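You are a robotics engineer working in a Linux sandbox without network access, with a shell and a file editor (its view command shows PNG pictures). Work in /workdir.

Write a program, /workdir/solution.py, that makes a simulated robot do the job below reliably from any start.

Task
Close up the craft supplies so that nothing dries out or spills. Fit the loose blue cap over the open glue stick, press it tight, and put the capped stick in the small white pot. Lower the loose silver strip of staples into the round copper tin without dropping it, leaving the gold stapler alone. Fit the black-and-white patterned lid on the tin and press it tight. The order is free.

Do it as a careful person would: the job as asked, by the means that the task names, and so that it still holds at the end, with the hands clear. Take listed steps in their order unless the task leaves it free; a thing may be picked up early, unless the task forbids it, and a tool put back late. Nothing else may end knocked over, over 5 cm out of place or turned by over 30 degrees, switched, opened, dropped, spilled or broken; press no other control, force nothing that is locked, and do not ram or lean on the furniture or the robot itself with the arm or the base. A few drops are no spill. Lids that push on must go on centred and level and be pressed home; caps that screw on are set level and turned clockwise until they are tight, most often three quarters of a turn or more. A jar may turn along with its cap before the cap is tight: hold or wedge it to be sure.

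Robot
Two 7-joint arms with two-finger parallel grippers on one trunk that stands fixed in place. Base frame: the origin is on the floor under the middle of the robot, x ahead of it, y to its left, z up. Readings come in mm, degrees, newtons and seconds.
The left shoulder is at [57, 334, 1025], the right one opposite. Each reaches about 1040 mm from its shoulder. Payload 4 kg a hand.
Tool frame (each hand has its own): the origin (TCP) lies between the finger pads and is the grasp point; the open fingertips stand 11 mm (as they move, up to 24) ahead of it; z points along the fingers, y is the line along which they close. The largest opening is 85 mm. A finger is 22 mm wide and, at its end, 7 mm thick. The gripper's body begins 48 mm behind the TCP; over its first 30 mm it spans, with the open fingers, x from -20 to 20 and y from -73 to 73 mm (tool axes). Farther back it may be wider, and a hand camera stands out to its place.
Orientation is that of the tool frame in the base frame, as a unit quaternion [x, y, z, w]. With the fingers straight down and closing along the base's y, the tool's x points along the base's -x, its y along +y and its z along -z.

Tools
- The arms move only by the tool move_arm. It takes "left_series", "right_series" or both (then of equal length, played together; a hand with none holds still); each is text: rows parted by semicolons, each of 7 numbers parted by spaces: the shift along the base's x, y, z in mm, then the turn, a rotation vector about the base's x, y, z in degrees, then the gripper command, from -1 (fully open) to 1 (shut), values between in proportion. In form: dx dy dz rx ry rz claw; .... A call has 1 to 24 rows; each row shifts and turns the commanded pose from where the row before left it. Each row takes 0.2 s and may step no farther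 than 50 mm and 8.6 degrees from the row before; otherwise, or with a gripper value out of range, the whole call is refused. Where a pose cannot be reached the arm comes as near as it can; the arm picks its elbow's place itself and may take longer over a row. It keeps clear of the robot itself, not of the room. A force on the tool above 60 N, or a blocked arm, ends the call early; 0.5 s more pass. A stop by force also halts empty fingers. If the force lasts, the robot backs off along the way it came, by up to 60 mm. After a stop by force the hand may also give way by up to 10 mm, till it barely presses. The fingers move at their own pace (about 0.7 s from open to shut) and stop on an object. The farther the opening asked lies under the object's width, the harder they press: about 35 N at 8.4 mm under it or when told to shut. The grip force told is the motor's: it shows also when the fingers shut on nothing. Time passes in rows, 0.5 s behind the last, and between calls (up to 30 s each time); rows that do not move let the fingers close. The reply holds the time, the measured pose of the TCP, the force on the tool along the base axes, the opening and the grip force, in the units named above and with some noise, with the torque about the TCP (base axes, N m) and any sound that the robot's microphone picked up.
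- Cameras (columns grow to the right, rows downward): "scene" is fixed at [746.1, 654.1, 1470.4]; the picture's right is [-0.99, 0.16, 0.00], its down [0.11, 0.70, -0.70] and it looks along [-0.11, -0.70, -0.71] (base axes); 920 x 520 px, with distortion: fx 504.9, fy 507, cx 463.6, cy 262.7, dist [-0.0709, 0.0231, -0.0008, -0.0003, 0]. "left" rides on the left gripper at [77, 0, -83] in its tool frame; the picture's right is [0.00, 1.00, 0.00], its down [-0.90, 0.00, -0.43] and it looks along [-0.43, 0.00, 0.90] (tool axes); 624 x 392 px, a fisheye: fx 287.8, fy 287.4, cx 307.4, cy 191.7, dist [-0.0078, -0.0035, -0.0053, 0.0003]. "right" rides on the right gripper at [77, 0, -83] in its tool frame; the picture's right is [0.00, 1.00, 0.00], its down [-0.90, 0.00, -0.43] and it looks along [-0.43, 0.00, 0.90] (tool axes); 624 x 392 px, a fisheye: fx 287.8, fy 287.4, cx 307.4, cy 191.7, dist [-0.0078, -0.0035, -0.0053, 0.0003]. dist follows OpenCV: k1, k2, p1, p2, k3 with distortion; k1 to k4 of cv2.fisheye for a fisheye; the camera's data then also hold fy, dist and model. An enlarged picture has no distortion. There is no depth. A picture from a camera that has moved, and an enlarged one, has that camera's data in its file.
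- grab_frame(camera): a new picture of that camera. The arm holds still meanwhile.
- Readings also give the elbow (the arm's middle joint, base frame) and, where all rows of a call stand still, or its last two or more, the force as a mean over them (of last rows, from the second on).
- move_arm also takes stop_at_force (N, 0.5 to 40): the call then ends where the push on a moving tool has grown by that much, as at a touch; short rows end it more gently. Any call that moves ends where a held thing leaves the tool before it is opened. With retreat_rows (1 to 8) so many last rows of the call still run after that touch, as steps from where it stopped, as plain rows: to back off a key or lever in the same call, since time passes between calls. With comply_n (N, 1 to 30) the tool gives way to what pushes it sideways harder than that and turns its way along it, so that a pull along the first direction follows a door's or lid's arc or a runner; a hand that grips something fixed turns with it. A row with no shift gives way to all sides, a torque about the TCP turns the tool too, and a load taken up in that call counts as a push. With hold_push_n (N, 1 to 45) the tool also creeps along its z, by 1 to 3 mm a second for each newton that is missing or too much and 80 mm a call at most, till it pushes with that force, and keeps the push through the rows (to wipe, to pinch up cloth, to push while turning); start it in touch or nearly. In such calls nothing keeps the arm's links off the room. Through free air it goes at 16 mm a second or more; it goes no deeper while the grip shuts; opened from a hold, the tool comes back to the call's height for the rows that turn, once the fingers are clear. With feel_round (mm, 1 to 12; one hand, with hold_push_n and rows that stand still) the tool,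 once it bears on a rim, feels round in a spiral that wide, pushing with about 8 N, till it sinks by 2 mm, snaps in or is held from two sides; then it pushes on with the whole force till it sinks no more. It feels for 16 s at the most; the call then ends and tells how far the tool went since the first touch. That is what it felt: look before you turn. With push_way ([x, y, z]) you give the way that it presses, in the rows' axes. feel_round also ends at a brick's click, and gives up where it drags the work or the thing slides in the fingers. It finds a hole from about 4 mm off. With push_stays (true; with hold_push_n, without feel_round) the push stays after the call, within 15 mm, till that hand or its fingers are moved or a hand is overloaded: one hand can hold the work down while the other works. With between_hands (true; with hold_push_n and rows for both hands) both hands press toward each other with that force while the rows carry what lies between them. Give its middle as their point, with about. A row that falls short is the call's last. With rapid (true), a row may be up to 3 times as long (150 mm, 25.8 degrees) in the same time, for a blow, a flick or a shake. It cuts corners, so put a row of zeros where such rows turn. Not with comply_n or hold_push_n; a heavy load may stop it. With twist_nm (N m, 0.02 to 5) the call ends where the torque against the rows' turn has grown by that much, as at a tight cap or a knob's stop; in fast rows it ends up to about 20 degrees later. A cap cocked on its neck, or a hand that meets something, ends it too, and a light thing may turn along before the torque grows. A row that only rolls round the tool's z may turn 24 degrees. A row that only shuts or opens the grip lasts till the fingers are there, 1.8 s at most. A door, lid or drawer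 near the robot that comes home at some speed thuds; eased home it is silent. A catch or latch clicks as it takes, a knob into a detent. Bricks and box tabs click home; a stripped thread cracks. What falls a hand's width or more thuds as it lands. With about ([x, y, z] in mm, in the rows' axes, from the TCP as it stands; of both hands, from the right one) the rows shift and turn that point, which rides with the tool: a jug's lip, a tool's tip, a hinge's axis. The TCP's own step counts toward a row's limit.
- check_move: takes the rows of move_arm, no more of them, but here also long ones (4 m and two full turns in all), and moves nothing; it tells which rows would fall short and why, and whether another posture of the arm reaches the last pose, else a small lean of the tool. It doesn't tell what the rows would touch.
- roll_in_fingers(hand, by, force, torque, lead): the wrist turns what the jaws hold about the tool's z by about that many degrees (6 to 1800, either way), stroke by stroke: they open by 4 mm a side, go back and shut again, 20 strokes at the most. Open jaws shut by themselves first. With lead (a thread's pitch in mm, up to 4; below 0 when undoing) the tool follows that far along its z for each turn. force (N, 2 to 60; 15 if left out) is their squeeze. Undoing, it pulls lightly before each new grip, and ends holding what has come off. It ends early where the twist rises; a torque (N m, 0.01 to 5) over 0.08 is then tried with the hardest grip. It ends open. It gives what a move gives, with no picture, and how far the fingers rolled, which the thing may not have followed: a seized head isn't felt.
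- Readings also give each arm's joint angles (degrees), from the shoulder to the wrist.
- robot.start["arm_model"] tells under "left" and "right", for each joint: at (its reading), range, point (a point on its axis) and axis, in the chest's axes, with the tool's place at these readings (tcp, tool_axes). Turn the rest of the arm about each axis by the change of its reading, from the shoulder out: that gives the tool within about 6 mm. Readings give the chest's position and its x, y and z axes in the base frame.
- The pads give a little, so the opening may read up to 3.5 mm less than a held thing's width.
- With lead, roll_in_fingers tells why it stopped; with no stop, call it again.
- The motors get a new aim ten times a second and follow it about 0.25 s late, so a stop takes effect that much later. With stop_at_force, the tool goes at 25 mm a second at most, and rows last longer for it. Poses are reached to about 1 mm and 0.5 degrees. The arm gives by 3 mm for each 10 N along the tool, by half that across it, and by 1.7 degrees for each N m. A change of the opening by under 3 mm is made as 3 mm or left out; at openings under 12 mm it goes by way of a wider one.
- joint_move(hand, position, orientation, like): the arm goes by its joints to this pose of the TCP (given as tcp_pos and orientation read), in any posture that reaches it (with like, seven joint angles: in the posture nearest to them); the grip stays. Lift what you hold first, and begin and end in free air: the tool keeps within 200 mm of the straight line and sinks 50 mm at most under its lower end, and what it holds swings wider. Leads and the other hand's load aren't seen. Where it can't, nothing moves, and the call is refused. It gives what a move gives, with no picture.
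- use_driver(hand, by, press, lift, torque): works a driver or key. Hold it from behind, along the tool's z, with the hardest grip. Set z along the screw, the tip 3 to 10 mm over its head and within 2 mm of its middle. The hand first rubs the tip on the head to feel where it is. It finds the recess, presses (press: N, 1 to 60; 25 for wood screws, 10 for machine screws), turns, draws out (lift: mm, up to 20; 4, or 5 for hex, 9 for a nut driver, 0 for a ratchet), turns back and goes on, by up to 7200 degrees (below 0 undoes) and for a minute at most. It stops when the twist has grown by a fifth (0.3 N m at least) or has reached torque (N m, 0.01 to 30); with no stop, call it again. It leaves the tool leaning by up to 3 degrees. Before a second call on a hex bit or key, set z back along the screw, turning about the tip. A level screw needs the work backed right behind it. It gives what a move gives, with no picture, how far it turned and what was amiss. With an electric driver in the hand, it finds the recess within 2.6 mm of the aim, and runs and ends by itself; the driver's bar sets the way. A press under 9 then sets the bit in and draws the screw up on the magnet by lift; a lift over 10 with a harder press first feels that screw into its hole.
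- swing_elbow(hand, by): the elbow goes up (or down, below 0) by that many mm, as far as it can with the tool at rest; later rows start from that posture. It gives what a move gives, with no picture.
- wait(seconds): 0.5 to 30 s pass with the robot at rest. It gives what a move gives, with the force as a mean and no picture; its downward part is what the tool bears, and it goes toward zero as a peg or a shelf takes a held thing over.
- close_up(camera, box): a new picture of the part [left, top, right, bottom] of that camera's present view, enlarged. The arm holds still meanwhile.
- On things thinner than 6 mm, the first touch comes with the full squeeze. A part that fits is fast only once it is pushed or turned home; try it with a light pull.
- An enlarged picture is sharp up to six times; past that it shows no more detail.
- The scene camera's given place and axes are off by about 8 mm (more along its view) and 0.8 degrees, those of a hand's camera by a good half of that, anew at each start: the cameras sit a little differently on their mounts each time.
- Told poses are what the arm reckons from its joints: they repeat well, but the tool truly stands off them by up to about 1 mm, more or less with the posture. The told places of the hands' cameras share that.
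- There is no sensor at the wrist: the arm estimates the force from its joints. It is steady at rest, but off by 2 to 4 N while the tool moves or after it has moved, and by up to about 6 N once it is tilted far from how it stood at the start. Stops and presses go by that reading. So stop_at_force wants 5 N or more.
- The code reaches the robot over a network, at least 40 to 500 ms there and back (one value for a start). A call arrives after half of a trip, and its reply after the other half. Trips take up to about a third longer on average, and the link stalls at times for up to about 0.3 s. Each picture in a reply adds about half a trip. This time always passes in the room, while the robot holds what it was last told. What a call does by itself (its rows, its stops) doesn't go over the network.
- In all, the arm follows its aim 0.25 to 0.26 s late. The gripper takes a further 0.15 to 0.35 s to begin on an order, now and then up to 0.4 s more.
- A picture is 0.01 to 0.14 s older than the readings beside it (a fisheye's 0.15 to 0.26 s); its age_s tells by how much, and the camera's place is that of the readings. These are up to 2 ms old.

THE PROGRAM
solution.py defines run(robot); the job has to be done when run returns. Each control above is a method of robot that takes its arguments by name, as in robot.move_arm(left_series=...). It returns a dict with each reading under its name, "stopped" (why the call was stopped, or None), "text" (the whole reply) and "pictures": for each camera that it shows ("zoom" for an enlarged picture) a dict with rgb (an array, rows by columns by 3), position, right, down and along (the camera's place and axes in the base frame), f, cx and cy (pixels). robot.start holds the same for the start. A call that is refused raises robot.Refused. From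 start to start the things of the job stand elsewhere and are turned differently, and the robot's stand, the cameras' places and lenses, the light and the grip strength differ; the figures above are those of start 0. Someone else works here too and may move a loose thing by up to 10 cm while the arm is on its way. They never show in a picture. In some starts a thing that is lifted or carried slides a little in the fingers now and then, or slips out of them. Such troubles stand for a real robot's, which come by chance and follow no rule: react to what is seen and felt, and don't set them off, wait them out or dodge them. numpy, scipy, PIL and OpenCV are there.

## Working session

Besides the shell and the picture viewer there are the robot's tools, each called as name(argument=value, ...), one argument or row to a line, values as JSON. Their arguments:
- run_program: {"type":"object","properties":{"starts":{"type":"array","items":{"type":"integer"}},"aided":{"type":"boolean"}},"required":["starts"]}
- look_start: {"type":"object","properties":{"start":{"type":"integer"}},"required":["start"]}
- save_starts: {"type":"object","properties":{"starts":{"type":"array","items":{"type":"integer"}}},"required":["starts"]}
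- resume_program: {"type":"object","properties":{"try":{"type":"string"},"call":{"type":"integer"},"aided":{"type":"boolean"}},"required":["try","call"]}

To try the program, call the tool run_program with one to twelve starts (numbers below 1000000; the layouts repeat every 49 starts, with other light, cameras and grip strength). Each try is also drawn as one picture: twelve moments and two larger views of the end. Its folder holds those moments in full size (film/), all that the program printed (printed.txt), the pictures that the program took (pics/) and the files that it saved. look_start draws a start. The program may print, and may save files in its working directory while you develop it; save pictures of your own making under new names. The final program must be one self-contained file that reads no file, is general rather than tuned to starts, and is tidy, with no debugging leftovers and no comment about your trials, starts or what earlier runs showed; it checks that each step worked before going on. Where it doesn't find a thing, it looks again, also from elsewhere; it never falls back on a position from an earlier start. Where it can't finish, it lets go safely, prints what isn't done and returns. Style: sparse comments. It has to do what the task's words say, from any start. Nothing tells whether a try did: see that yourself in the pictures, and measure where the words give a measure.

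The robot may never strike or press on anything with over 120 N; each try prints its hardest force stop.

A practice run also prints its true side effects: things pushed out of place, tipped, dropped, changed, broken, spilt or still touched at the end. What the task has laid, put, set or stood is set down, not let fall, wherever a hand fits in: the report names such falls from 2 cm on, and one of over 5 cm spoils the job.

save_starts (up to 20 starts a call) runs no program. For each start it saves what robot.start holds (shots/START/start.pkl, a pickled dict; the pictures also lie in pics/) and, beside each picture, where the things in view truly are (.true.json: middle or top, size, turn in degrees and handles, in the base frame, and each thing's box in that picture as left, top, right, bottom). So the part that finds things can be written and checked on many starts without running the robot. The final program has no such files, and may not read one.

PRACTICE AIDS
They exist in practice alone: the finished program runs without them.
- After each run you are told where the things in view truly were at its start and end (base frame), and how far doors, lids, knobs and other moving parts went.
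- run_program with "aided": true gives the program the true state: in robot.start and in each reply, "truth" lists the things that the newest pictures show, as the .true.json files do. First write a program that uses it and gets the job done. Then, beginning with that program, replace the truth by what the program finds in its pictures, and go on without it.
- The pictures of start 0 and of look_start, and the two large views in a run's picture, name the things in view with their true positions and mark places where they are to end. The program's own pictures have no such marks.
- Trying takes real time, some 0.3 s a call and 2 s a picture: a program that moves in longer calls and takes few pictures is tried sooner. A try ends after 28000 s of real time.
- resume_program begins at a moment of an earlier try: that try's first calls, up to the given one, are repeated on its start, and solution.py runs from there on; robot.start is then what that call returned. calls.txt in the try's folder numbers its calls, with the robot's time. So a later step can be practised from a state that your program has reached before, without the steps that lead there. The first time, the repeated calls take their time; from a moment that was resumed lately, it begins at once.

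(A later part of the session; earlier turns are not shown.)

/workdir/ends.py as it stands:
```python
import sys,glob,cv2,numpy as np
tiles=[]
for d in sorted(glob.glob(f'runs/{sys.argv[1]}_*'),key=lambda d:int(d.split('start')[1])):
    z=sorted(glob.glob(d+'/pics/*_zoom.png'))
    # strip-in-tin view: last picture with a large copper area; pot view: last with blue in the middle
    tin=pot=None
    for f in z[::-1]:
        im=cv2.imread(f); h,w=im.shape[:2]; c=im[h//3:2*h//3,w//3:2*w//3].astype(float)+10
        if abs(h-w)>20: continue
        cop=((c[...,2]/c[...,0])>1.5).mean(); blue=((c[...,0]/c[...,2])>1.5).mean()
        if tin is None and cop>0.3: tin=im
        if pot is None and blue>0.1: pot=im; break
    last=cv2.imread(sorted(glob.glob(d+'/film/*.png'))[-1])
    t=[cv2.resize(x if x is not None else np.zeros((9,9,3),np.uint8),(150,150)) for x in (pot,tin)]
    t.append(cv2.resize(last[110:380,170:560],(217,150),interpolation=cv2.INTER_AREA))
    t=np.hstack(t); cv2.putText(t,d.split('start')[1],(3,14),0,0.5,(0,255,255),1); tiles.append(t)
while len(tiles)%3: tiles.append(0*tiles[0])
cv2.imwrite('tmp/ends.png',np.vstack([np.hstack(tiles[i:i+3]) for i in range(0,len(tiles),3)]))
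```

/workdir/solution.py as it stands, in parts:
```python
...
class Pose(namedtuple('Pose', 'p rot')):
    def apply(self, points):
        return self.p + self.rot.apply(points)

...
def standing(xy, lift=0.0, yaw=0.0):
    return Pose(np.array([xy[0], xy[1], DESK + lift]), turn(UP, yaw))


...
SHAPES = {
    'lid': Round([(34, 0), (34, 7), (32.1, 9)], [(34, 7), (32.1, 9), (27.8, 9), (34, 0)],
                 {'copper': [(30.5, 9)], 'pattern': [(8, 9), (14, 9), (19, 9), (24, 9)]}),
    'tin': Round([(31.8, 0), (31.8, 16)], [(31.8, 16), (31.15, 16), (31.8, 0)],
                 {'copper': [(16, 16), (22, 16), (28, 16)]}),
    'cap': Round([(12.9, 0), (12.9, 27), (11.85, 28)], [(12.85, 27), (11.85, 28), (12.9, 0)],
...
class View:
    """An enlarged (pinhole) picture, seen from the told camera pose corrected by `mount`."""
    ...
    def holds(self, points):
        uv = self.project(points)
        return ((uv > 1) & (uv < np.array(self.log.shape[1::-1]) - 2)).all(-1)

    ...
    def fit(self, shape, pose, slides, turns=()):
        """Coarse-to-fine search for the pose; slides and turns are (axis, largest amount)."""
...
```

View /workdir/tmp/ends.png

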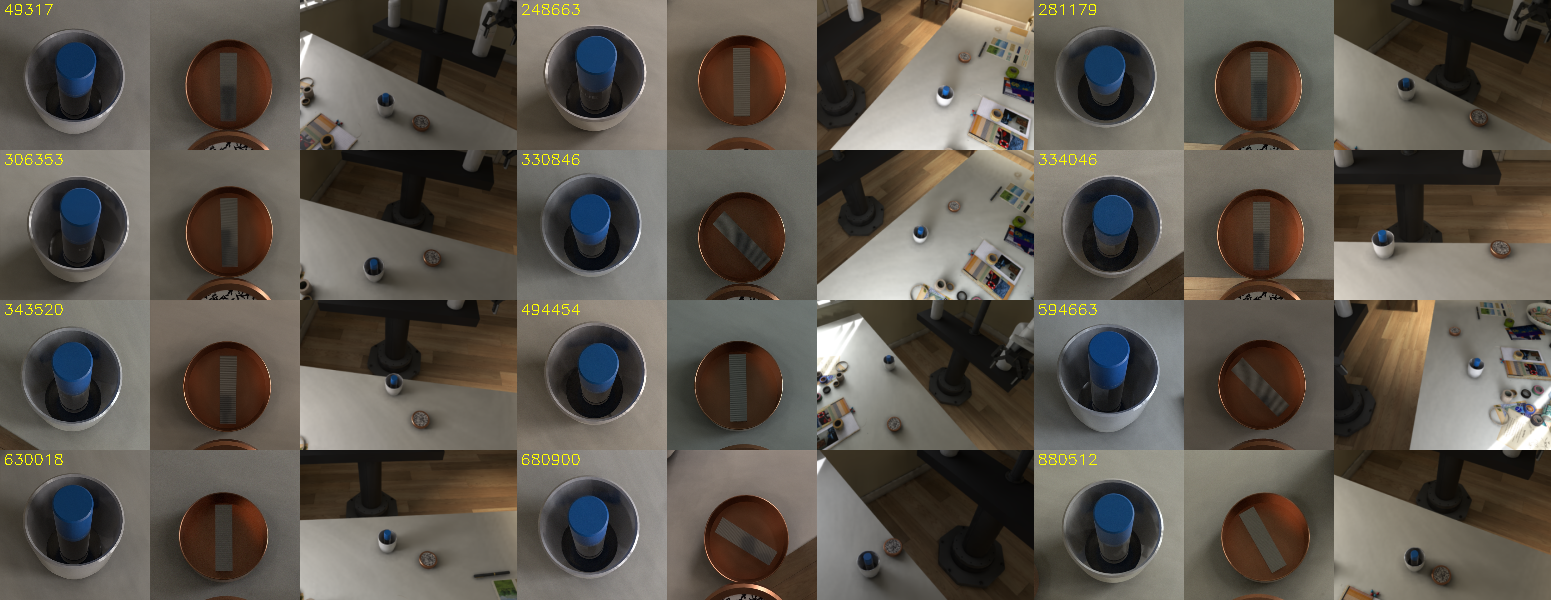

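run_program(
  starts=[438280,119277,547561,498529,955822,20132,971627,557238,120703,512351,585256,506154],
)

```text
start 438280: the program ran to its end; ended at 434 s after 294 calls; force stops 0; side effects: none; picture: runs/039_start438280/film.png
truly, at the start (base frame, mm): glue stick middle [631.0, -284.0, 790.0], turned 2.0 degrees; white cup top [805.0, 146.0, 754.0], turned 102.0 degrees; staple strip middle [630.0, 172.0, 753.0], turned 179.0 degrees; copper tin top [838.0, 250.0, 751.0], turned -163.0 degrees; round copper tin middle [838.0, 250.0, 758.0], turned -163.0 degrees; patterned tin lid middle [660.0, 81.0, 754.0], turned -90.0 degrees; small white pot middle [805.0, 146.0, 785.0], turned 102.0 degrees
truly, at the end (base frame, mm): glue stick middle [805.0, 147.0, 794.0], turned 34.0 degrees; white cup top [805.0, 146.0, 754.0], turned 102.0 degrees; staple strip middle [838.0, 248.0, 757.0], turned 161.0 degrees; copper tin top [839.0, 249.0, 751.0], turned -162.0 degrees; round copper tin middle [839.0, 249.0, 758.0], turned -162.0 degrees
truly, parts that move: bead page marker turns from -100 (shut) to 100 (open) degrees: 0.4 at the start, 0.4 to 0.4 on the way, 0.4 at the end; bead page marker turns from -100 (shut) to 100 (open) degrees: 0.4 at the start, 0.4 to 0.4 on the way, 0.4 at the end; squared page turns from 0 (shut) to 180 (open) degrees: 180 at the start, 180 to 180 on the way, 180 at the end; journal front cover turns from 0 (shut) to 180 (open) degrees: 180 at the start, 180 to 180 on the way, 180 at the end
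Done: cap the glue stick and put it in the pot.
the strip is not where it was
Done: put the staples in the tin and close it.

start 119277: the program ran to its end; ended at 314 s after 249 calls; force stops 0; side effects: none; picture: runs/039_start119277/film.png
truly, at the start (base frame, mm): glue stick middle [693.0, -99.0, 790.0], turned 83.0 degrees; white cup top [646.0, 157.0, 754.0], turned -115.0 degrees; staple strip middle [752.0, 386.0, 753.0], turned -133.0 degrees; copper tin top [783.0, 263.0, 751.0], turned 68.0 degrees; round copper tin middle [783.0, 263.0, 758.0], turned 68.0 degrees; patterned tin lid middle [660.0, 275.0, 754.0], turned -90.0 degrees; small white pot middle [646.0, 157.0, 785.0], turned -115.0 degrees; blind vane middle [406.0, -750.0, 1511.0], turned to 10.7 degrees (shut -70.0, open 55.0); blind vane middle [520.0, -750.0, 1511.0], turned to -19.3 degrees (shut -70.0, open 55.0)
truly, at the end (base frame, mm): glue stick middle [644.0, 158.0, 794.0], turned 103.0 degrees; white cup top [646.0, 157.0, 754.0], turned -115.0 degrees; staple strip middle [785.0, 262.0, 757.0], turned 175.0 degrees; copper tin top [785.0, 263.0, 751.0], turned 69.0 degrees; round copper tin middle [785.0, 263.0, 758.0], turned 69.0 degrees; glue cap middle [644.0, 158.0, 833.0], turned -65.0 degrees; small white pot middle [646.0, 157.0, 785.0], turned -115.0 degrees
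truly, parts that move: blind vane turns from -70 (shut) to 55 (open) degrees: 10.7 at the start, 10.7 to 10.7 on the way, 10.7 at the end; blind vane turns from -70 (shut) to 55 (open) degrees: -19.3 at the start, -19.3 to -19.3 on the way, -19.3 at the end; bead page marker turns from -100 (shut) to 100 (open) degrees: 0.4 at the start, 0.4 to 0.4 on the way, 0.4 at the end; bead page marker turns from -100 (shut) to 100 (open) degrees: 0.4 at the start, 0.4 to 0.4 on the way, 0.4 at the end; bead page marker turns from -100 (shut) to 100 (open) degrees: 0.4 at the start, 0.4 to 0.4 on the way, 0.4 at the end; journal front cover turns from 0 (shut) to 180 (open) degrees: 180 at the start, 180 to 180 on the way, 180 at the end; squared page turns from 0 (shut) to 180 (open) degrees: 180 at the start, 180 to 180 on the way, 180 at the end
Done: cap the glue stick and put it in the pot.
Done: put the staples in the tin and close it.

start 547561: the program ran to its end; ended at 343 s after 272 calls; force stops 0; side effects: none; picture: runs/039_start547561/film.png
truly, at the start (base frame, mm): glue stick middle [685.0, -212.0, 790.0], turned -180.0 degrees; white cup top [806.0, -3.0, 754.0], turned -85.0 degrees; staple strip middle [621.0, -64.0, 753.0], turned 67.0 degrees; copper tin top [641.0, 227.0, 751.0], turned -46.0 degrees; round copper tin middle [641.0, 227.0, 758.0], turned -46.0 degrees; patterned tin lid middle [610.0, 133.0, 754.0], turned -90.0 degrees
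truly, at the end (base frame, mm): glue stick middle [807.0, -2.0, 794.0], turned -168.0 degrees; white cup top [806.0, -3.0, 754.0], turned -85.0 degrees; staple strip middle [644.0, 224.0, 757.0], turned 44.0 degrees; copper tin top [644.0, 225.0, 751.0], turned -46.0 degrees; round copper tin middle [644.0, 225.0, 758.0], turned -46.0 degrees; patterned tin lid middle [644.0, 225.0, 765.0], turned -51.0 degrees
truly, parts that move: bead page marker turns from -100 (shut) to 100 (open) degrees: 0.4 at the start, 0.4 to 0.4 on the way, 0.4 at the end; bead page marker turns from -100 (shut) to 100 (open) degrees: 0.4 at the start, 0.4 to 0.4 on the way, 0.4 at the end; bead page marker turns from -100 (shut) to 100 (open) degrees: 0.4 at the start, 0.4 to 0.4 on the way, 0.4 at the end; squared page turns from 0 (shut) to 180 (open) degrees: 180 at the start, 180 to 180 on the way, 180 at the end; journal front cover turns from 0 (shut) to 180 (open) degrees: 180 at the start, 180 to 180 on the way, 180 at the end
Done: cap the glue stick and put it in the pot.
Done: put the staples in the tin and close it.

start 498529: the program ran to its end; ended at 409 s after 263 calls; force stops 0; side effects: none; picture: runs/039_start498529/film.png
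truly, at the start (base frame, mm): glue stick middle [656.0, -253.0, 790.0], turned -6.0 degrees; white cup top [713.0, 56.0, 754.0], turned -6.0 degrees; staple strip middle [588.0, 182.0, 753.0], turned -39.0 degrees; copper tin top [791.0, 284.0, 751.0], turned 0.0 degrees; round copper tin middle [791.0, 284.0, 758.0], turned 0.0 degrees; glue cap middle [730.0, -140.0, 764.0], turned -90.0 degrees; small white pot middle [713.0, 56.0, 785.0], turned -6.0 degrees; patterned tin lid middle [691.0, 190.0, 754.0], turned -90.0 degrees
truly, at the end (base frame, mm): glue stick middle [714.0, 55.0, 794.0], turned 18.0 degrees; white cup top [713.0, 56.0, 754.0], turned -6.0 degrees; staple strip middle [793.0, 283.0, 757.0], turned -4.0 degrees; copper tin top [793.0, 284.0, 751.0], turned 0.0 degrees; round copper tin middle [793.0, 284.0, 758.0], turned 0.0 degrees
truly, parts that move: bead page marker turns from -100 (shut) to 100 (open) degrees: 0.4 at the start, 0.4 to 0.4 on the way, 0.4 at the end; bead page marker turns from -100 (shut) to 100 (open) degrees: 0.4 at the start, 0.4 to 0.4 on the way, 0.4 at the end; squared page turns from 0 (shut) to 180 (open) degrees: 180 at the start, 180 to 180 on the way, 180 at the end; journal front cover turns from 0 (shut) to 180 (open) degrees: 180 at the start, 180 to 180 on the way, 180 at the end
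Done: cap the glue stick and put it in the pot.
Done: put the staples in the tin and close it.

start 955822: the program ran to its end; ended at 422 s after 259 calls; force stops 0; side effects: none; picture: runs/039_start955822/film.png
truly, at the start (base frame, mm): glue stick middle [656.0, -312.0, 790.0], turned 37.0 degrees; white cup top [785.0, -90.0, 754.0], turned -85.0 degrees; staple strip middle [707.0, -92.0, 753.0], turned 99.0 degrees; copper tin top [671.0, 249.0, 751.0], turned 141.0 degrees; round copper tin middle [671.0, 249.0, 758.0], turned 141.0 degrees
truly, at the end (base frame, mm): glue stick middle [784.0, -90.0, 794.0], turned 53.0 degrees; white cup top [785.0, -90.0, 754.0], turned -85.0 degrees; staple strip middle [674.0, 247.0, 757.0], turned 177.0 degrees; copper tin top [673.0, 248.0, 751.0], turned 144.0 degrees; round copper tin middle [673.0, 248.0, 758.0], turned 144.0 degrees; patterned tin lid middle [673.0, 248.0, 765.0], turned -74.0 degrees
truly, parts that move: bead page marker turns from -100 (shut) to 100 (open) degrees: 0.4 at the start, 0.4 to 0.4 on the way, 0.4 at the end; bead page marker turns from -100 (shut) to 100 (open) degrees: 0.4 at the start, 0.4 to 0.4 on the way, 0.4 at the end
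Done: cap the glue stick and put it in the pot.
Done: put the staples in the tin and close it.

start 20132: the program ran to its end; ended at 383 s after 265 calls; force stops 0; side effects: none; picture: runs/039_start20132/film.png
truly, at the start (base frame, mm): glue stick middle [675.0, -44.0, 790.0], turned -165.0 degrees; white cup top [840.0, 114.0, 754.0], turned 35.0 degrees; staple strip middle [806.0, 270.0, 753.0], turned -113.0 degrees; copper tin top [670.0, 451.0, 751.0], turned -50.0 degrees; round copper tin middle [670.0, 451.0, 758.0], turned -50.0 degrees
truly, at the end (base frame, mm): glue stick middle [840.0, 116.0, 794.0], turned -150.0 degrees; white cup top [840.0, 114.0, 754.0], turned 35.0 degrees; staple strip middle [672.0, 450.0, 757.0], turned -171.0 degrees; copper tin top [673.0, 450.0, 751.0], turned -51.0 degrees; round copper tin middle [673.0, 450.0, 758.0], turned -51.0 degrees; patterned tin lid middle [673.0, 450.0, 765.0], turned -70.0 degrees
truly, parts that move: bead page marker turns from -100 (shut) to 100 (open) degrees: 0.4 at the start, 0.4 to 0.4 on the way, 0.4 at the end; bead page marker turns from -100 (shut) to 100 (open) degrees: 0.4 at the start, 0.4 to 0.4 on the way, 0.4 at the end; bead page marker turns from -100 (shut) to 100 (open) degrees: 0.4 at the start, 0.4 to 0.4 on the way, 0.4 at the end; squared page turns from 0 (shut) to 180 (open) degrees: 180 at the start, 180 to 180 on the way, 180 at the end; journal front cover turns from 0 (shut) to 180 (open) degrees: 180 at the start, 180 to 180 on the way, 180 at the end; checked page turns from 0 (shut) to 180 (open) degrees: -0 at the start, -0 to -0 on the way, -0 at the end; tea-stained page turns from 0 (shut) to 180 (open) degrees: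 -0 at the start, -0 to -0 on the way, -0 at the end
Done: cap the glue stick and put it in the pot.
Done: put the staples in the tin and close it.

start 971627: the program ran to its end; ended at 335 s after 262 calls; force stops 0; side effects: none; picture: runs/039_start971627/film.png
truly, at the start (base frame, mm): glue stick middle [737.0, 159.0, 790.0], turned -169.0 degrees; white cup top [714.0, -6.0, 754.0], turned 40.0 degrees; staple strip middle [855.0, 311.0, 753.0], turned -33.0 degrees; copper tin top [763.0, 301.0, 751.0], turned 29.0 degrees; round copper tin middle [763.0, 301.0, 758.0], turned 29.0 degrees; patterned tin lid middle [660.0, 319.0, 754.0], turned -90.0 degrees; small white pot middle [714.0, -6.0, 785.0], turned 40.0 degrees
truly, at the end (base frame, mm): glue stick middle [713.0, -5.0, 794.0], turned 177.0 degrees; white cup top [714.0, -6.0, 754.0], turned 40.0 degrees; staple strip middle [781.0, 349.0, 757.0], turned 1.0 degrees; copper tin top [781.0, 349.0, 751.0], turned 29.0 degrees; round copper tin middle [781.0, 349.0, 758.0], turned 29.0 degrees; patterned tin lid middle [781.0, 349.0, 765.0], turned -88.0 degrees
truly, parts that move: bead page marker turns from -100 (shut) to 100 (open) degrees: 0.4 at the start, 0.4 to 0.4 on the way, 0.4 at the end; bead page marker turns from -100 (shut) to 100 (open) degrees: 0.4 at the start, 0.4 to 0.4 on the way, 0.4 at the end; bead page marker turns from -100 (shut) to 100 (open) degrees: 0.4 at the start, 0.4 to 0.4 on the way, 0.4 at the end; squared page turns from 0 (shut) to 180 (open) degrees: 180 at the start, 180 to 180 on the way, 180 at the end; journal front cover turns from 0 (shut) to 180 (open) degrees: 180 at the start, 180 to 180 on the way, 180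 at the end
Done: cap the glue stick and put it in the pot.
Done: put the staples in the tin and close it.

start 557238: the program ran to its end; ended at 490 s after 293 calls; force stops 0; side effects: none; picture: runs/039_start557238/film.png
truly, at the start (base frame, mm): glue stick middle [691.0, -378.0, 790.0], turned 102.0 degrees; white cup top [724.0, -57.0, 754.0], turned 134.0 degrees; staple strip middle [605.0, -128.0, 753.0], turned -150.0 degrees; copper tin top [588.0, 215.0, 751.0], turned 58.0 degrees; round copper tin middle [588.0, 215.0, 758.0], turned 58.0 degrees; patterned tin lid middle [610.0, 40.0, 754.0], turned -90.0 degrees; small white pot middle [724.0, -57.0, 785.0], turned 134.0 degrees
truly, at the end (base frame, mm): glue stick middle [724.0, -58.0, 794.0], turned 129.0 degrees; white cup top [724.0, -57.0, 754.0], turned 134.0 degrees; staple strip middle [589.0, 215.0, 757.0], turned -134.0 degrees; copper tin top [590.0, 215.0, 751.0], turned 59.0 degrees; round copper tin middle [590.0, 215.0, 758.0], turned 59.0 degrees; patterned tin lid middle [590.0, 215.0, 765.0], turned -75.0 degrees
truly, parts that move: squared page turns from 0 (shut) to 180 (open) degrees: 180 at the start, 180 to 180 on the way, 180 at the end; journal front cover turns from 0 (shut) to 180 (open) degrees: 180 at the start, 180 to 180 on the way, 180 at the end; bead page marker turns from -100 (shut) to 100 (open) degrees: 0.4 at the start, 0.4 to 0.4 on the way, 0.4 at the end; bead page marker turns from -100 (shut) to 100 (open) degrees: 0.4 at the start, 0.4 to 0.4 on the way, 0.4 at the end
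Done: cap the glue stick and put it in the pot.
the strip is not where it was
Done: put the staples in the tin and close it.

start 120703: the program ran to its end; ended at 354 s after 286 calls; force stops 0; side effects: none; picture: runs/039_start120703/film.png
truly, at the start (base frame, mm): glue stick middle [773.0, -376.0, 790.0], turned -50.0 degrees; white cup top [776.0, -154.0, 754.0], turned 33.0 degrees; staple strip middle [612.0, -204.0, 753.0], turned 150.0 degrees; copper tin top [632.0, 254.0, 751.0], turned 175.0 degrees; round copper tin middle [632.0, 254.0, 758.0], turned 175.0 degrees; patterned tin lid middle [610.0, 17.0, 754.0], turned -90.0 degrees
truly, at the end (base frame, mm): glue stick middle [776.0, -156.0, 794.0], turned -32.0 degrees; white cup top [776.0, -154.0, 754.0], turned 33.0 degrees; staple strip middle [631.0, 253.0, 757.0], turned 172.0 degrees; copper tin top [631.0, 254.0, 751.0], turned 175.0 degrees; round copper tin middle [631.0, 254.0, 758.0], turned 175.0 degrees; patterned tin lid middle [631.0, 254.0, 765.0], turned -68.0 degrees
truly, parts that move: bead page marker turns from -100 (shut) to 100 (open) degrees: 0.4 at the start, 0.4 to 0.4 on the way, 0.4 at the end
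Done: cap the glue stick and put it in the pot.
Done: put the staples in the tin and close it.

start 512351: the program ran to its end; ended at 349 s after 259 calls; force stops 0; side effects: none; picture: runs/039_start512351/film.png
truly, at the start (base frame, mm): glue stick middle [581.0, -212.0, 790.0], turned 100.0 degrees; white cup top [774.0, -324.0, 754.0], turned -164.0 degrees; staple strip middle [610.0, -354.0, 753.0], turned -142.0 degrees; copper tin top [591.0, 189.0, 751.0], turned -116.0 degrees; round copper tin middle [591.0, 189.0, 758.0], turned -116.0 degrees; patterned tin lid middle [610.0, -31.0, 754.0], turned -90.0 degrees; glue cap middle [730.0, -240.0, 764.0], turned -90.0 degrees; small white pot middle [774.0, -324.0, 785.0], turned -164.0 degrees
truly, at the end (base frame, mm): glue stick middle [774.0, -325.0, 794.0], turned 86.0 degrees; white cup top [774.0, -324.0, 754.0], turned -164.0 degrees; staple strip middle [591.0, 188.0, 757.0], turned -137.0 degrees; copper tin top [593.0, 188.0, 751.0], turned -117.0 degrees; round copper tin middle [593.0, 188.0, 758.0], turned -117.0 degrees; patterned tin lid middle [593.0, 188.0, 765.0], turned -72.0 degrees; glue cap middle [774.0, -325.0, 833.0], turned -85.0 degrees; small white pot middle [774.0, -324.0, 785.0], turned -164.0 degrees
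truly, parts that move: bead page marker turns from -100 (shut) to 100 (open) degrees: 0.4 at the start, 0.4 to 0.4 on the way, 0.4 at the end; bead page marker turns from -100 (shut) to 100 (open) degrees: 0.4 at the start, 0.4 to 0.4 on the way, 0.4 at the end; bead page marker turns from -100 (shut) to 100 (open) degrees: 0.4 at the start, 0.4 to 0.4 on the way, 0.4 at the end
Done: cap the glue stick and put it in the pot.
Done: put the staples in the tin and close it.

start 585256: the program ran to its end; ended at 351 s after 263 calls; force stops 0; side effects: none; picture: runs/039_start585256/film.png
truly, at the start (base frame, mm): glue stick middle [807.0, 57.0, 790.0], turned 172.0 degrees; white cup top [822.0, 153.0, 754.0], turned 167.0 degrees; staple strip middle [784.0, -3.0, 753.0], turned 85.0 degrees; copper tin top [907.0, 279.0, 751.0], turned 64.0 degrees; round copper tin middle [907.0, 279.0, 758.0], turned 64.0 degrees; patterned tin lid middle [710.0, 261.0, 754.0], turned -90.0 degrees
truly, at the end (base frame, mm): glue stick middle [822.0, 152.0, 794.0], turned 179.0 degrees; white cup top [822.0, 153.0, 754.0], turned 167.0 degrees; staple strip middle [908.0, 278.0, 757.0], turned 177.0 degrees; copper tin top [908.0, 278.0, 751.0], turned 64.0 degrees; round copper tin middle [908.0, 278.0, 758.0], turned 64.0 degrees
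truly, parts that move: bead page marker turns from -100 (shut) to 100 (open) degrees: 0.4 at the start, 0.4 to 0.4 on the way, 0.4 at the end; bead page marker turns from -100 (shut) to 100 (open) degrees: 0.4 at the start, 0.4 to 0.4 on the way, 0.4 at the end; squared page turns from 0 (shut) to 180 (open) degrees: 180 at the start, 180 to 180 on the way, 180 at the end; journal front cover turns from 0 (shut) to 180 (open) degrees: 180 at the start, 180 to 180 on the way, 180 at the end
Done: cap the glue stick and put it in the pot.
Done: put the staples in the tin and close it.

start 506154: the program ran to its end; ended at 427 s after 300 calls; force stops 0; side effects: none; picture: runs/039_start506154/film.png
truly, at the start (base frame, mm): glue stick middle [679.0, -58.0, 790.0], turned 89.0 degrees; white cup top [813.0, 106.0, 754.0], turned 63.0 degrees; staple strip middle [729.0, -18.0, 753.0], turned -132.0 degrees; copper tin top [740.0, 271.0, 751.0], turned 99.0 degrees; round copper tin middle [740.0, 271.0, 758.0], turned 99.0 degrees; glue cap middle [780.0, -190.0, 764.0], turned -90.0 degrees; patterned tin lid middle [660.0, 82.0, 754.0], turned -90.0 degrees
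truly, at the end (base frame, mm): glue stick middle [811.0, 105.0, 794.0], turned 104.0 degrees; white cup top [813.0, 106.0, 754.0], turned 63.0 degrees; staple strip middle [742.0, 271.0, 757.0], turned 175.0 degrees; copper tin top [742.0, 271.0, 751.0], turned 98.0 degrees; round copper tin middle [742.0, 271.0, 758.0], turned 98.0 degrees; patterned tin lid middle [742.0, 271.0, 765.0], turned -72.0 degrees
truly, parts that move: bead page marker turns from -100 (shut) to 100 (open) degrees: 0.4 at the start, 0.4 to 0.4 on the way, 0.4 at the end; bead page marker turns from -100 (shut) to 100 (open) degrees: 0.4 at the start, 0.4 to 0.4 on the way, 0.4 at the end; squared page turns from 0 (shut) to 180 (open) degrees: 180 at the start, 180 to 180 on the way, 180 at the end; journal front cover turns from 0 (shut) to 180 (open) degrees: 180 at the start, 180 to 180 on the way, 180 at the end
Done: cap the glue stick and put it in the pot.
the strip is not where it was
Done: put the staples in the tin and close it.
```

```bash
cd /workdir && python3 ends.py 039 && python3 - <<'E'
import glob,json,cv2,numpy as np,importlib.util
sp=importlib.util.spec_from_file_location('s','solution.py'); S=importlib.util.module_from_spec(sp); sp.loader.exec_module(S)
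d='runs/039_start971627'
for f in sorted(glob.glob(d+'/pics/*_zoom.json')):
    j=json.load(open(f)); j['rgb']=cv2.imread(f[:-4]+'png')[...,::-1]
    v=S.View(j,S.Pose(0*S.UP,S.Rot.identity())); o=[]
    for xy in ((763,301),(781,349)):
        p=S.standing(xy); sh=S.SHAPES['tin']
        o.append(round(v.fit(sh,p,[(S.X,12),(S.Y,12),(S.UP,10)]).score,2) if v.holds(p.apply(sh.body)).all() else None)
    if o!=[None,None]: print(f.split('/')[-1][:3],np.round(j['position']),o)
E
```

```text
011 [ 620.  490. 1181.] [0.9, 0.0]
015 [ 620.  230. 1181.] [0.98, 0.0]
074 [ 619.  488. 1180.] [0.91, 0.04]
077 [ 618.  230. 1180.] [0.99, 0.0]
093 [ 658.  103. 1188.] [0.99, 0.0]
160 [ 717.  163. 1212.] [0.99, 0.0]
200 [ 783.  307. 1118.] [0.99, 0.0]
219 [705. 301. 926.] [0.0, None]
222 [ 675.  302. 1053.] [0.0, 0.99]
226 [720. 345. 925.] [None, 0.96]
231 [798. 346. 918.] [None, 0.31]
239 [713. 344. 939.] [None, 0.96]
241 [713. 344. 939.] [None, 0.95]
246 [ 674.  316. 1129.] [0.0, 0.99]
266 [776. 348. 906.] [None, 1.0]
270 [838. 349. 896.] [None, 0.0]
281 [750. 346. 928.] [None, 0.12]
```

View /workdir/tmp/ends.png

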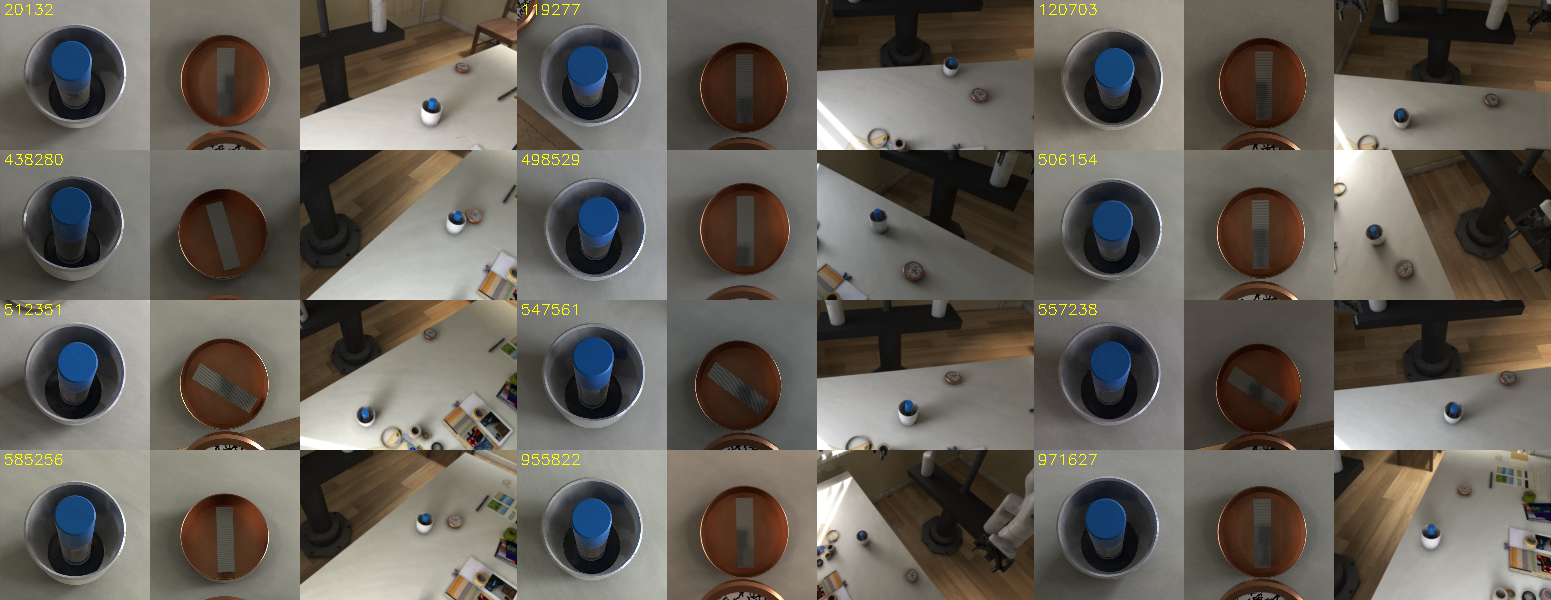

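run_program(
  starts=[896293,687178,602690,618994,943563,29299],
)

```text
start 896293: the program ran to its end; ended at 362 s after 261 calls; force stops 0; side effects: none; picture: runs/040_start896293/film.png
truly, at the start (base frame, mm): glue stick middle [735.0, -141.0, 790.0], turned 151.0 degrees; white cup top [751.0, -12.0, 754.0], turned -93.0 degrees; staple strip middle [578.0, 96.0, 753.0], turned -137.0 degrees; copper tin top [699.0, 482.0, 751.0], turned -63.0 degrees; round copper tin middle [699.0, 482.0, 758.0], turned -63.0 degrees; patterned tin lid middle [610.0, 249.0, 754.0], turned -90.0 degrees
truly, at the end (base frame, mm): glue stick middle [751.0, -10.0, 794.0], turned 160.0 degrees; white cup top [751.0, -12.0, 754.0], turned -93.0 degrees; staple strip middle [700.0, 479.0, 757.0], turned -169.0 degrees; copper tin top [700.0, 480.0, 751.0], turned -66.0 degrees; round copper tin middle [700.0, 480.0, 758.0], turned -66.0 degrees; patterned tin lid middle [700.0, 480.0, 765.0], turned -72.0 degrees
truly, parts that move: bead page marker turns from -100 (shut) to 100 (open) degrees: 0.4 at the start, 0.4 to 0.4 on the way, 0.4 at the end; bead page marker turns from -100 (shut) to 100 (open) degrees: 0.4 at the start, 0.4 to 0.4 on the way, 0.4 at the end; bead page marker turns from -100 (shut) to 100 (open) degrees: 0.4 at the start, 0.4 to 0.4 on the way, 0.4 at the end
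Done: cap the glue stick and put it in the pot.
Done: put the staples in the tin and close it.

start 687178: the program ran to its end; ended at 359 s after 271 calls; force stops 0; side effects: none; picture: runs/040_start687178/film.png
truly, at the start (base frame, mm): glue stick middle [644.0, -17.0, 790.0], turned 153.0 degrees; white cup top [832.0, -22.0, 754.0], turned -76.0 degrees; staple strip middle [773.0, 229.0, 753.0], turned 164.0 degrees; copper tin top [701.0, 508.0, 751.0], turned 116.0 degrees; round copper tin middle [701.0, 508.0, 758.0], turned 116.0 degrees; patterned tin lid middle [660.0, 268.0, 754.0], turned -90.0 degrees
truly, at the end (base frame, mm): glue stick middle [829.0, -23.0, 794.0], turned 146.0 degrees; white cup top [832.0, -22.0, 754.0], turned -76.0 degrees; staple strip middle [703.0, 508.0, 757.0], turned -164.0 degrees; copper tin top [702.0, 507.0, 751.0], turned 117.0 degrees; round copper tin middle [702.0, 507.0, 758.0], turned 117.0 degrees; patterned tin lid middle [702.0, 507.0, 765.0], turned -72.0 degrees
truly, parts that move: bead page marker turns from -100 (shut) to 100 (open) degrees: 0.4 at the start, 0.4 to 0.4 on the way, 0.4 at the end; bead page marker turns from -100 (shut) to 100 (open) degrees: 0.4 at the start, 0.4 to 0.4 on the way, 0.4 at the end; bead page marker turns from -100 (shut) to 100 (open) degrees: 0.4 at the start, 0.4 to 0.4 on the way, 0.4 at the end; journal front cover turns from 0 (shut) to 180 (open) degrees: 180 at the start, 180 to 180 on the way, 180 at the end; squared page turns from 0 (shut) to 180 (open) degrees: 180 at the start, 180 to 180 on the way, 180 at the end; checked page turns from 0 (shut) to 180 (open) degrees: -0 at the start, -0 to -0 on the way, -0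 at the end
Done: cap the glue stick and put it in the pot.
Done: put the staples in the tin and close it.

start 602690: the program ran to its end; ended at 364 s after 275 calls; force stops 0; side effects: none; picture: runs/040_start602690/film.png
truly, at the start (base frame, mm): glue stick middle [666.0, 157.0, 790.0], turned -78.0 degrees; white cup top [807.0, 58.0, 754.0], turned -57.0 degrees; staple strip middle [608.0, -6.0, 753.0], turned 31.0 degrees; copper tin top [777.0, 428.0, 751.0], turned 159.0 degrees; round copper tin middle [777.0, 428.0, 758.0], turned 159.0 degrees; patterned tin lid middle [610.0, 322.0, 754.0], turned -90.0 degrees
truly, at the end (base frame, mm): glue stick middle [807.0, 59.0, 794.0], turned -83.0 degrees; white cup top [807.0, 58.0, 754.0], turned -57.0 degrees; staple strip middle [784.0, 429.0, 757.0], turned 8.0 degrees; copper tin top [783.0, 429.0, 751.0], turned 159.0 degrees; round copper tin middle [783.0, 429.0, 758.0], turned 159.0 degrees; patterned tin lid middle [783.0, 429.0, 765.0], turned -86.0 degrees
truly, parts that move: bead page marker turns from -100 (shut) to 100 (open) degrees: 0.4 at the start, 0.4 to 0.4 on the way, 0.4 at the end; bead page marker turns from -100 (shut) to 100 (open) degrees: 0.4 at the start, 0.4 to 0.4 on the way, 0.4 at the end; bead page marker turns from -100 (shut) to 100 (open) degrees: 0.4 at the start, 0.4 to 0.4 on the way, 0.4 at the end; checked page turns from 0 (shut) to 180 (open) degrees: -0 at the start, -0 to -0 on the way, -0 at the end
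Done: cap the glue stick and put it in the pot.
Done: put the staples in the tin and close it.

start 618994: the program ran to its end; ended at 405 s after 264 calls; force stops 0; side effects: none; picture: runs/040_start618994/film.png
truly, at the start (base frame, mm): glue stick middle [740.0, -397.0, 790.0], turned -14.0 degrees; white cup top [683.0, -118.0, 754.0], turned 61.0 degrees; staple strip middle [857.0, -43.0, 753.0], turned -103.0 degrees; copper tin top [723.0, 96.0, 751.0], turned -130.0 degrees; round copper tin middle [723.0, 96.0, 758.0], turned -130.0 degrees; patterned tin lid middle [660.0, -19.0, 754.0], turned -90.0 degrees; small white pot middle [683.0, -118.0, 785.0], turned 61.0 degrees
truly, at the end (base frame, mm): glue stick middle [682.0, -117.0, 794.0], turned 11.0 degrees; white cup top [683.0, -118.0, 754.0], turned 61.0 degrees; staple strip middle [726.0, 93.0, 757.0], turned -147.0 degrees; copper tin top [724.0, 94.0, 751.0], turned -130.0 degrees; round copper tin middle [724.0, 94.0, 758.0], turned -130.0 degrees; glue cap middle [682.0, -117.0, 833.0], turned -78.0 degrees
truly, parts that move: bead page marker turns from -100 (shut) to 100 (open) degrees: 0.4 at the start, 0.4 to 0.4 on the way, 0.4 at the end; bead page marker turns from -100 (shut) to 100 (open) degrees: 0.4 at the start, 0.4 to 0.4 on the way, 0.4 at the end; squared page turns from 0 (shut) to 180 (open) degrees: 180 at the start, 180 to 180 on the way, 180 at the end
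Done: cap the glue stick and put it in the pot.
Done: put the staples in the tin and close it.

start 943563: the program ran to its end; ended at 343 s after 264 calls; force stops 0; side effects: none; picture: runs/040_start943563/film.png
truly, at the start (base frame, mm): glue stick middle [848.0, -12.0, 790.0], turned 178.0 degrees; white cup top [772.0, 22.0, 754.0], turned 20.0 degrees; staple strip middle [649.0, -61.0, 753.0], turned 152.0 degrees; copper tin top [633.0, 94.0, 751.0], turned -126.0 degrees; round copper tin middle [633.0, 94.0, 758.0], turned -126.0 degrees; patterned tin lid middle [660.0, 222.0, 754.0], turned -90.0 degrees
truly, at the end (base frame, mm): glue stick middle [771.0, 21.0, 794.0], turned -176.0 degrees; white cup top [772.0, 22.0, 754.0], turned 20.0 degrees; staple strip middle [634.0, 92.0, 757.0], turned 159.0 degrees; copper tin top [634.0, 93.0, 751.0], turned -124.0 degrees; round copper tin middle [634.0, 93.0, 758.0], turned -124.0 degrees
truly, parts that move: bead page marker turns from -100 (shut) to 100 (open) degrees: 0.4 at the start, 0.4 to 0.4 on the way, 0.4 at the end; bead page marker turns from -100 (shut) to 100 (open) degrees: 0.4 at the start, 0.4 to 0.4 on the way, 0.4 at the end; checked page turns from 0 (shut) to 180 (open) degrees: -0 at the start, -0 to -0 on the way, -0 at the end; tea-stained page turns from 0 (shut) to 180 (open) degrees: -0 at the start, -0 to -0 on the way, -0 at the end; bead page marker turns from -100 (shut) to 100 (open) degrees: 0.4 at the start, 0.4 to 0.4 on the way, 0.4 at the end
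Done: cap the glue stick and put it in the pot.
Done: put the staples in the tin and close it.

start 29299: the program ran to its end; ended at 339 s after 259 calls; force stops 0; side effects: none; picture: runs/040_start29299/film.png
truly, at the start (base frame, mm): glue stick middle [567.0, -245.0, 790.0], turned 122.0 degrees; white cup top [689.0, -15.0, 754.0], turned -88.0 degrees; staple strip middle [775.0, 244.0, 753.0], turned 90.0 degrees; copper tin top [578.0, 328.0, 751.0], turned -86.0 degrees; round copper tin middle [578.0, 328.0, 758.0], turned -86.0 degrees; patterned tin lid middle [610.0, 182.0, 754.0], turned -90.0 degrees
truly, at the end (base frame, mm): glue stick middle [688.0, -16.0, 794.0], turned 143.0 degrees; white cup top [689.0, -15.0, 754.0], turned -88.0 degrees; staple strip middle [578.0, 326.0, 757.0], turned -179.0 degrees; copper tin top [578.0, 327.0, 751.0], turned -87.0 degrees; round copper tin middle [578.0, 327.0, 758.0], turned -87.0 degrees; patterned tin lid middle [578.0, 327.0, 765.0], turned -75.0 degrees
truly, parts that move: bead page marker turns from -100 (shut) to 100 (open) degrees: 0.4 at the start, 0.4 to 0.4 on the way, 0.4 at the end; bead page marker turns from -100 (shut) to 100 (open) degrees: 0.4 at the start, 0.4 to 0.4 on the way, 0.4 at the end
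Done: cap the glue stick and put it in the pot.
Done: put the staples in the tin and close it.
```

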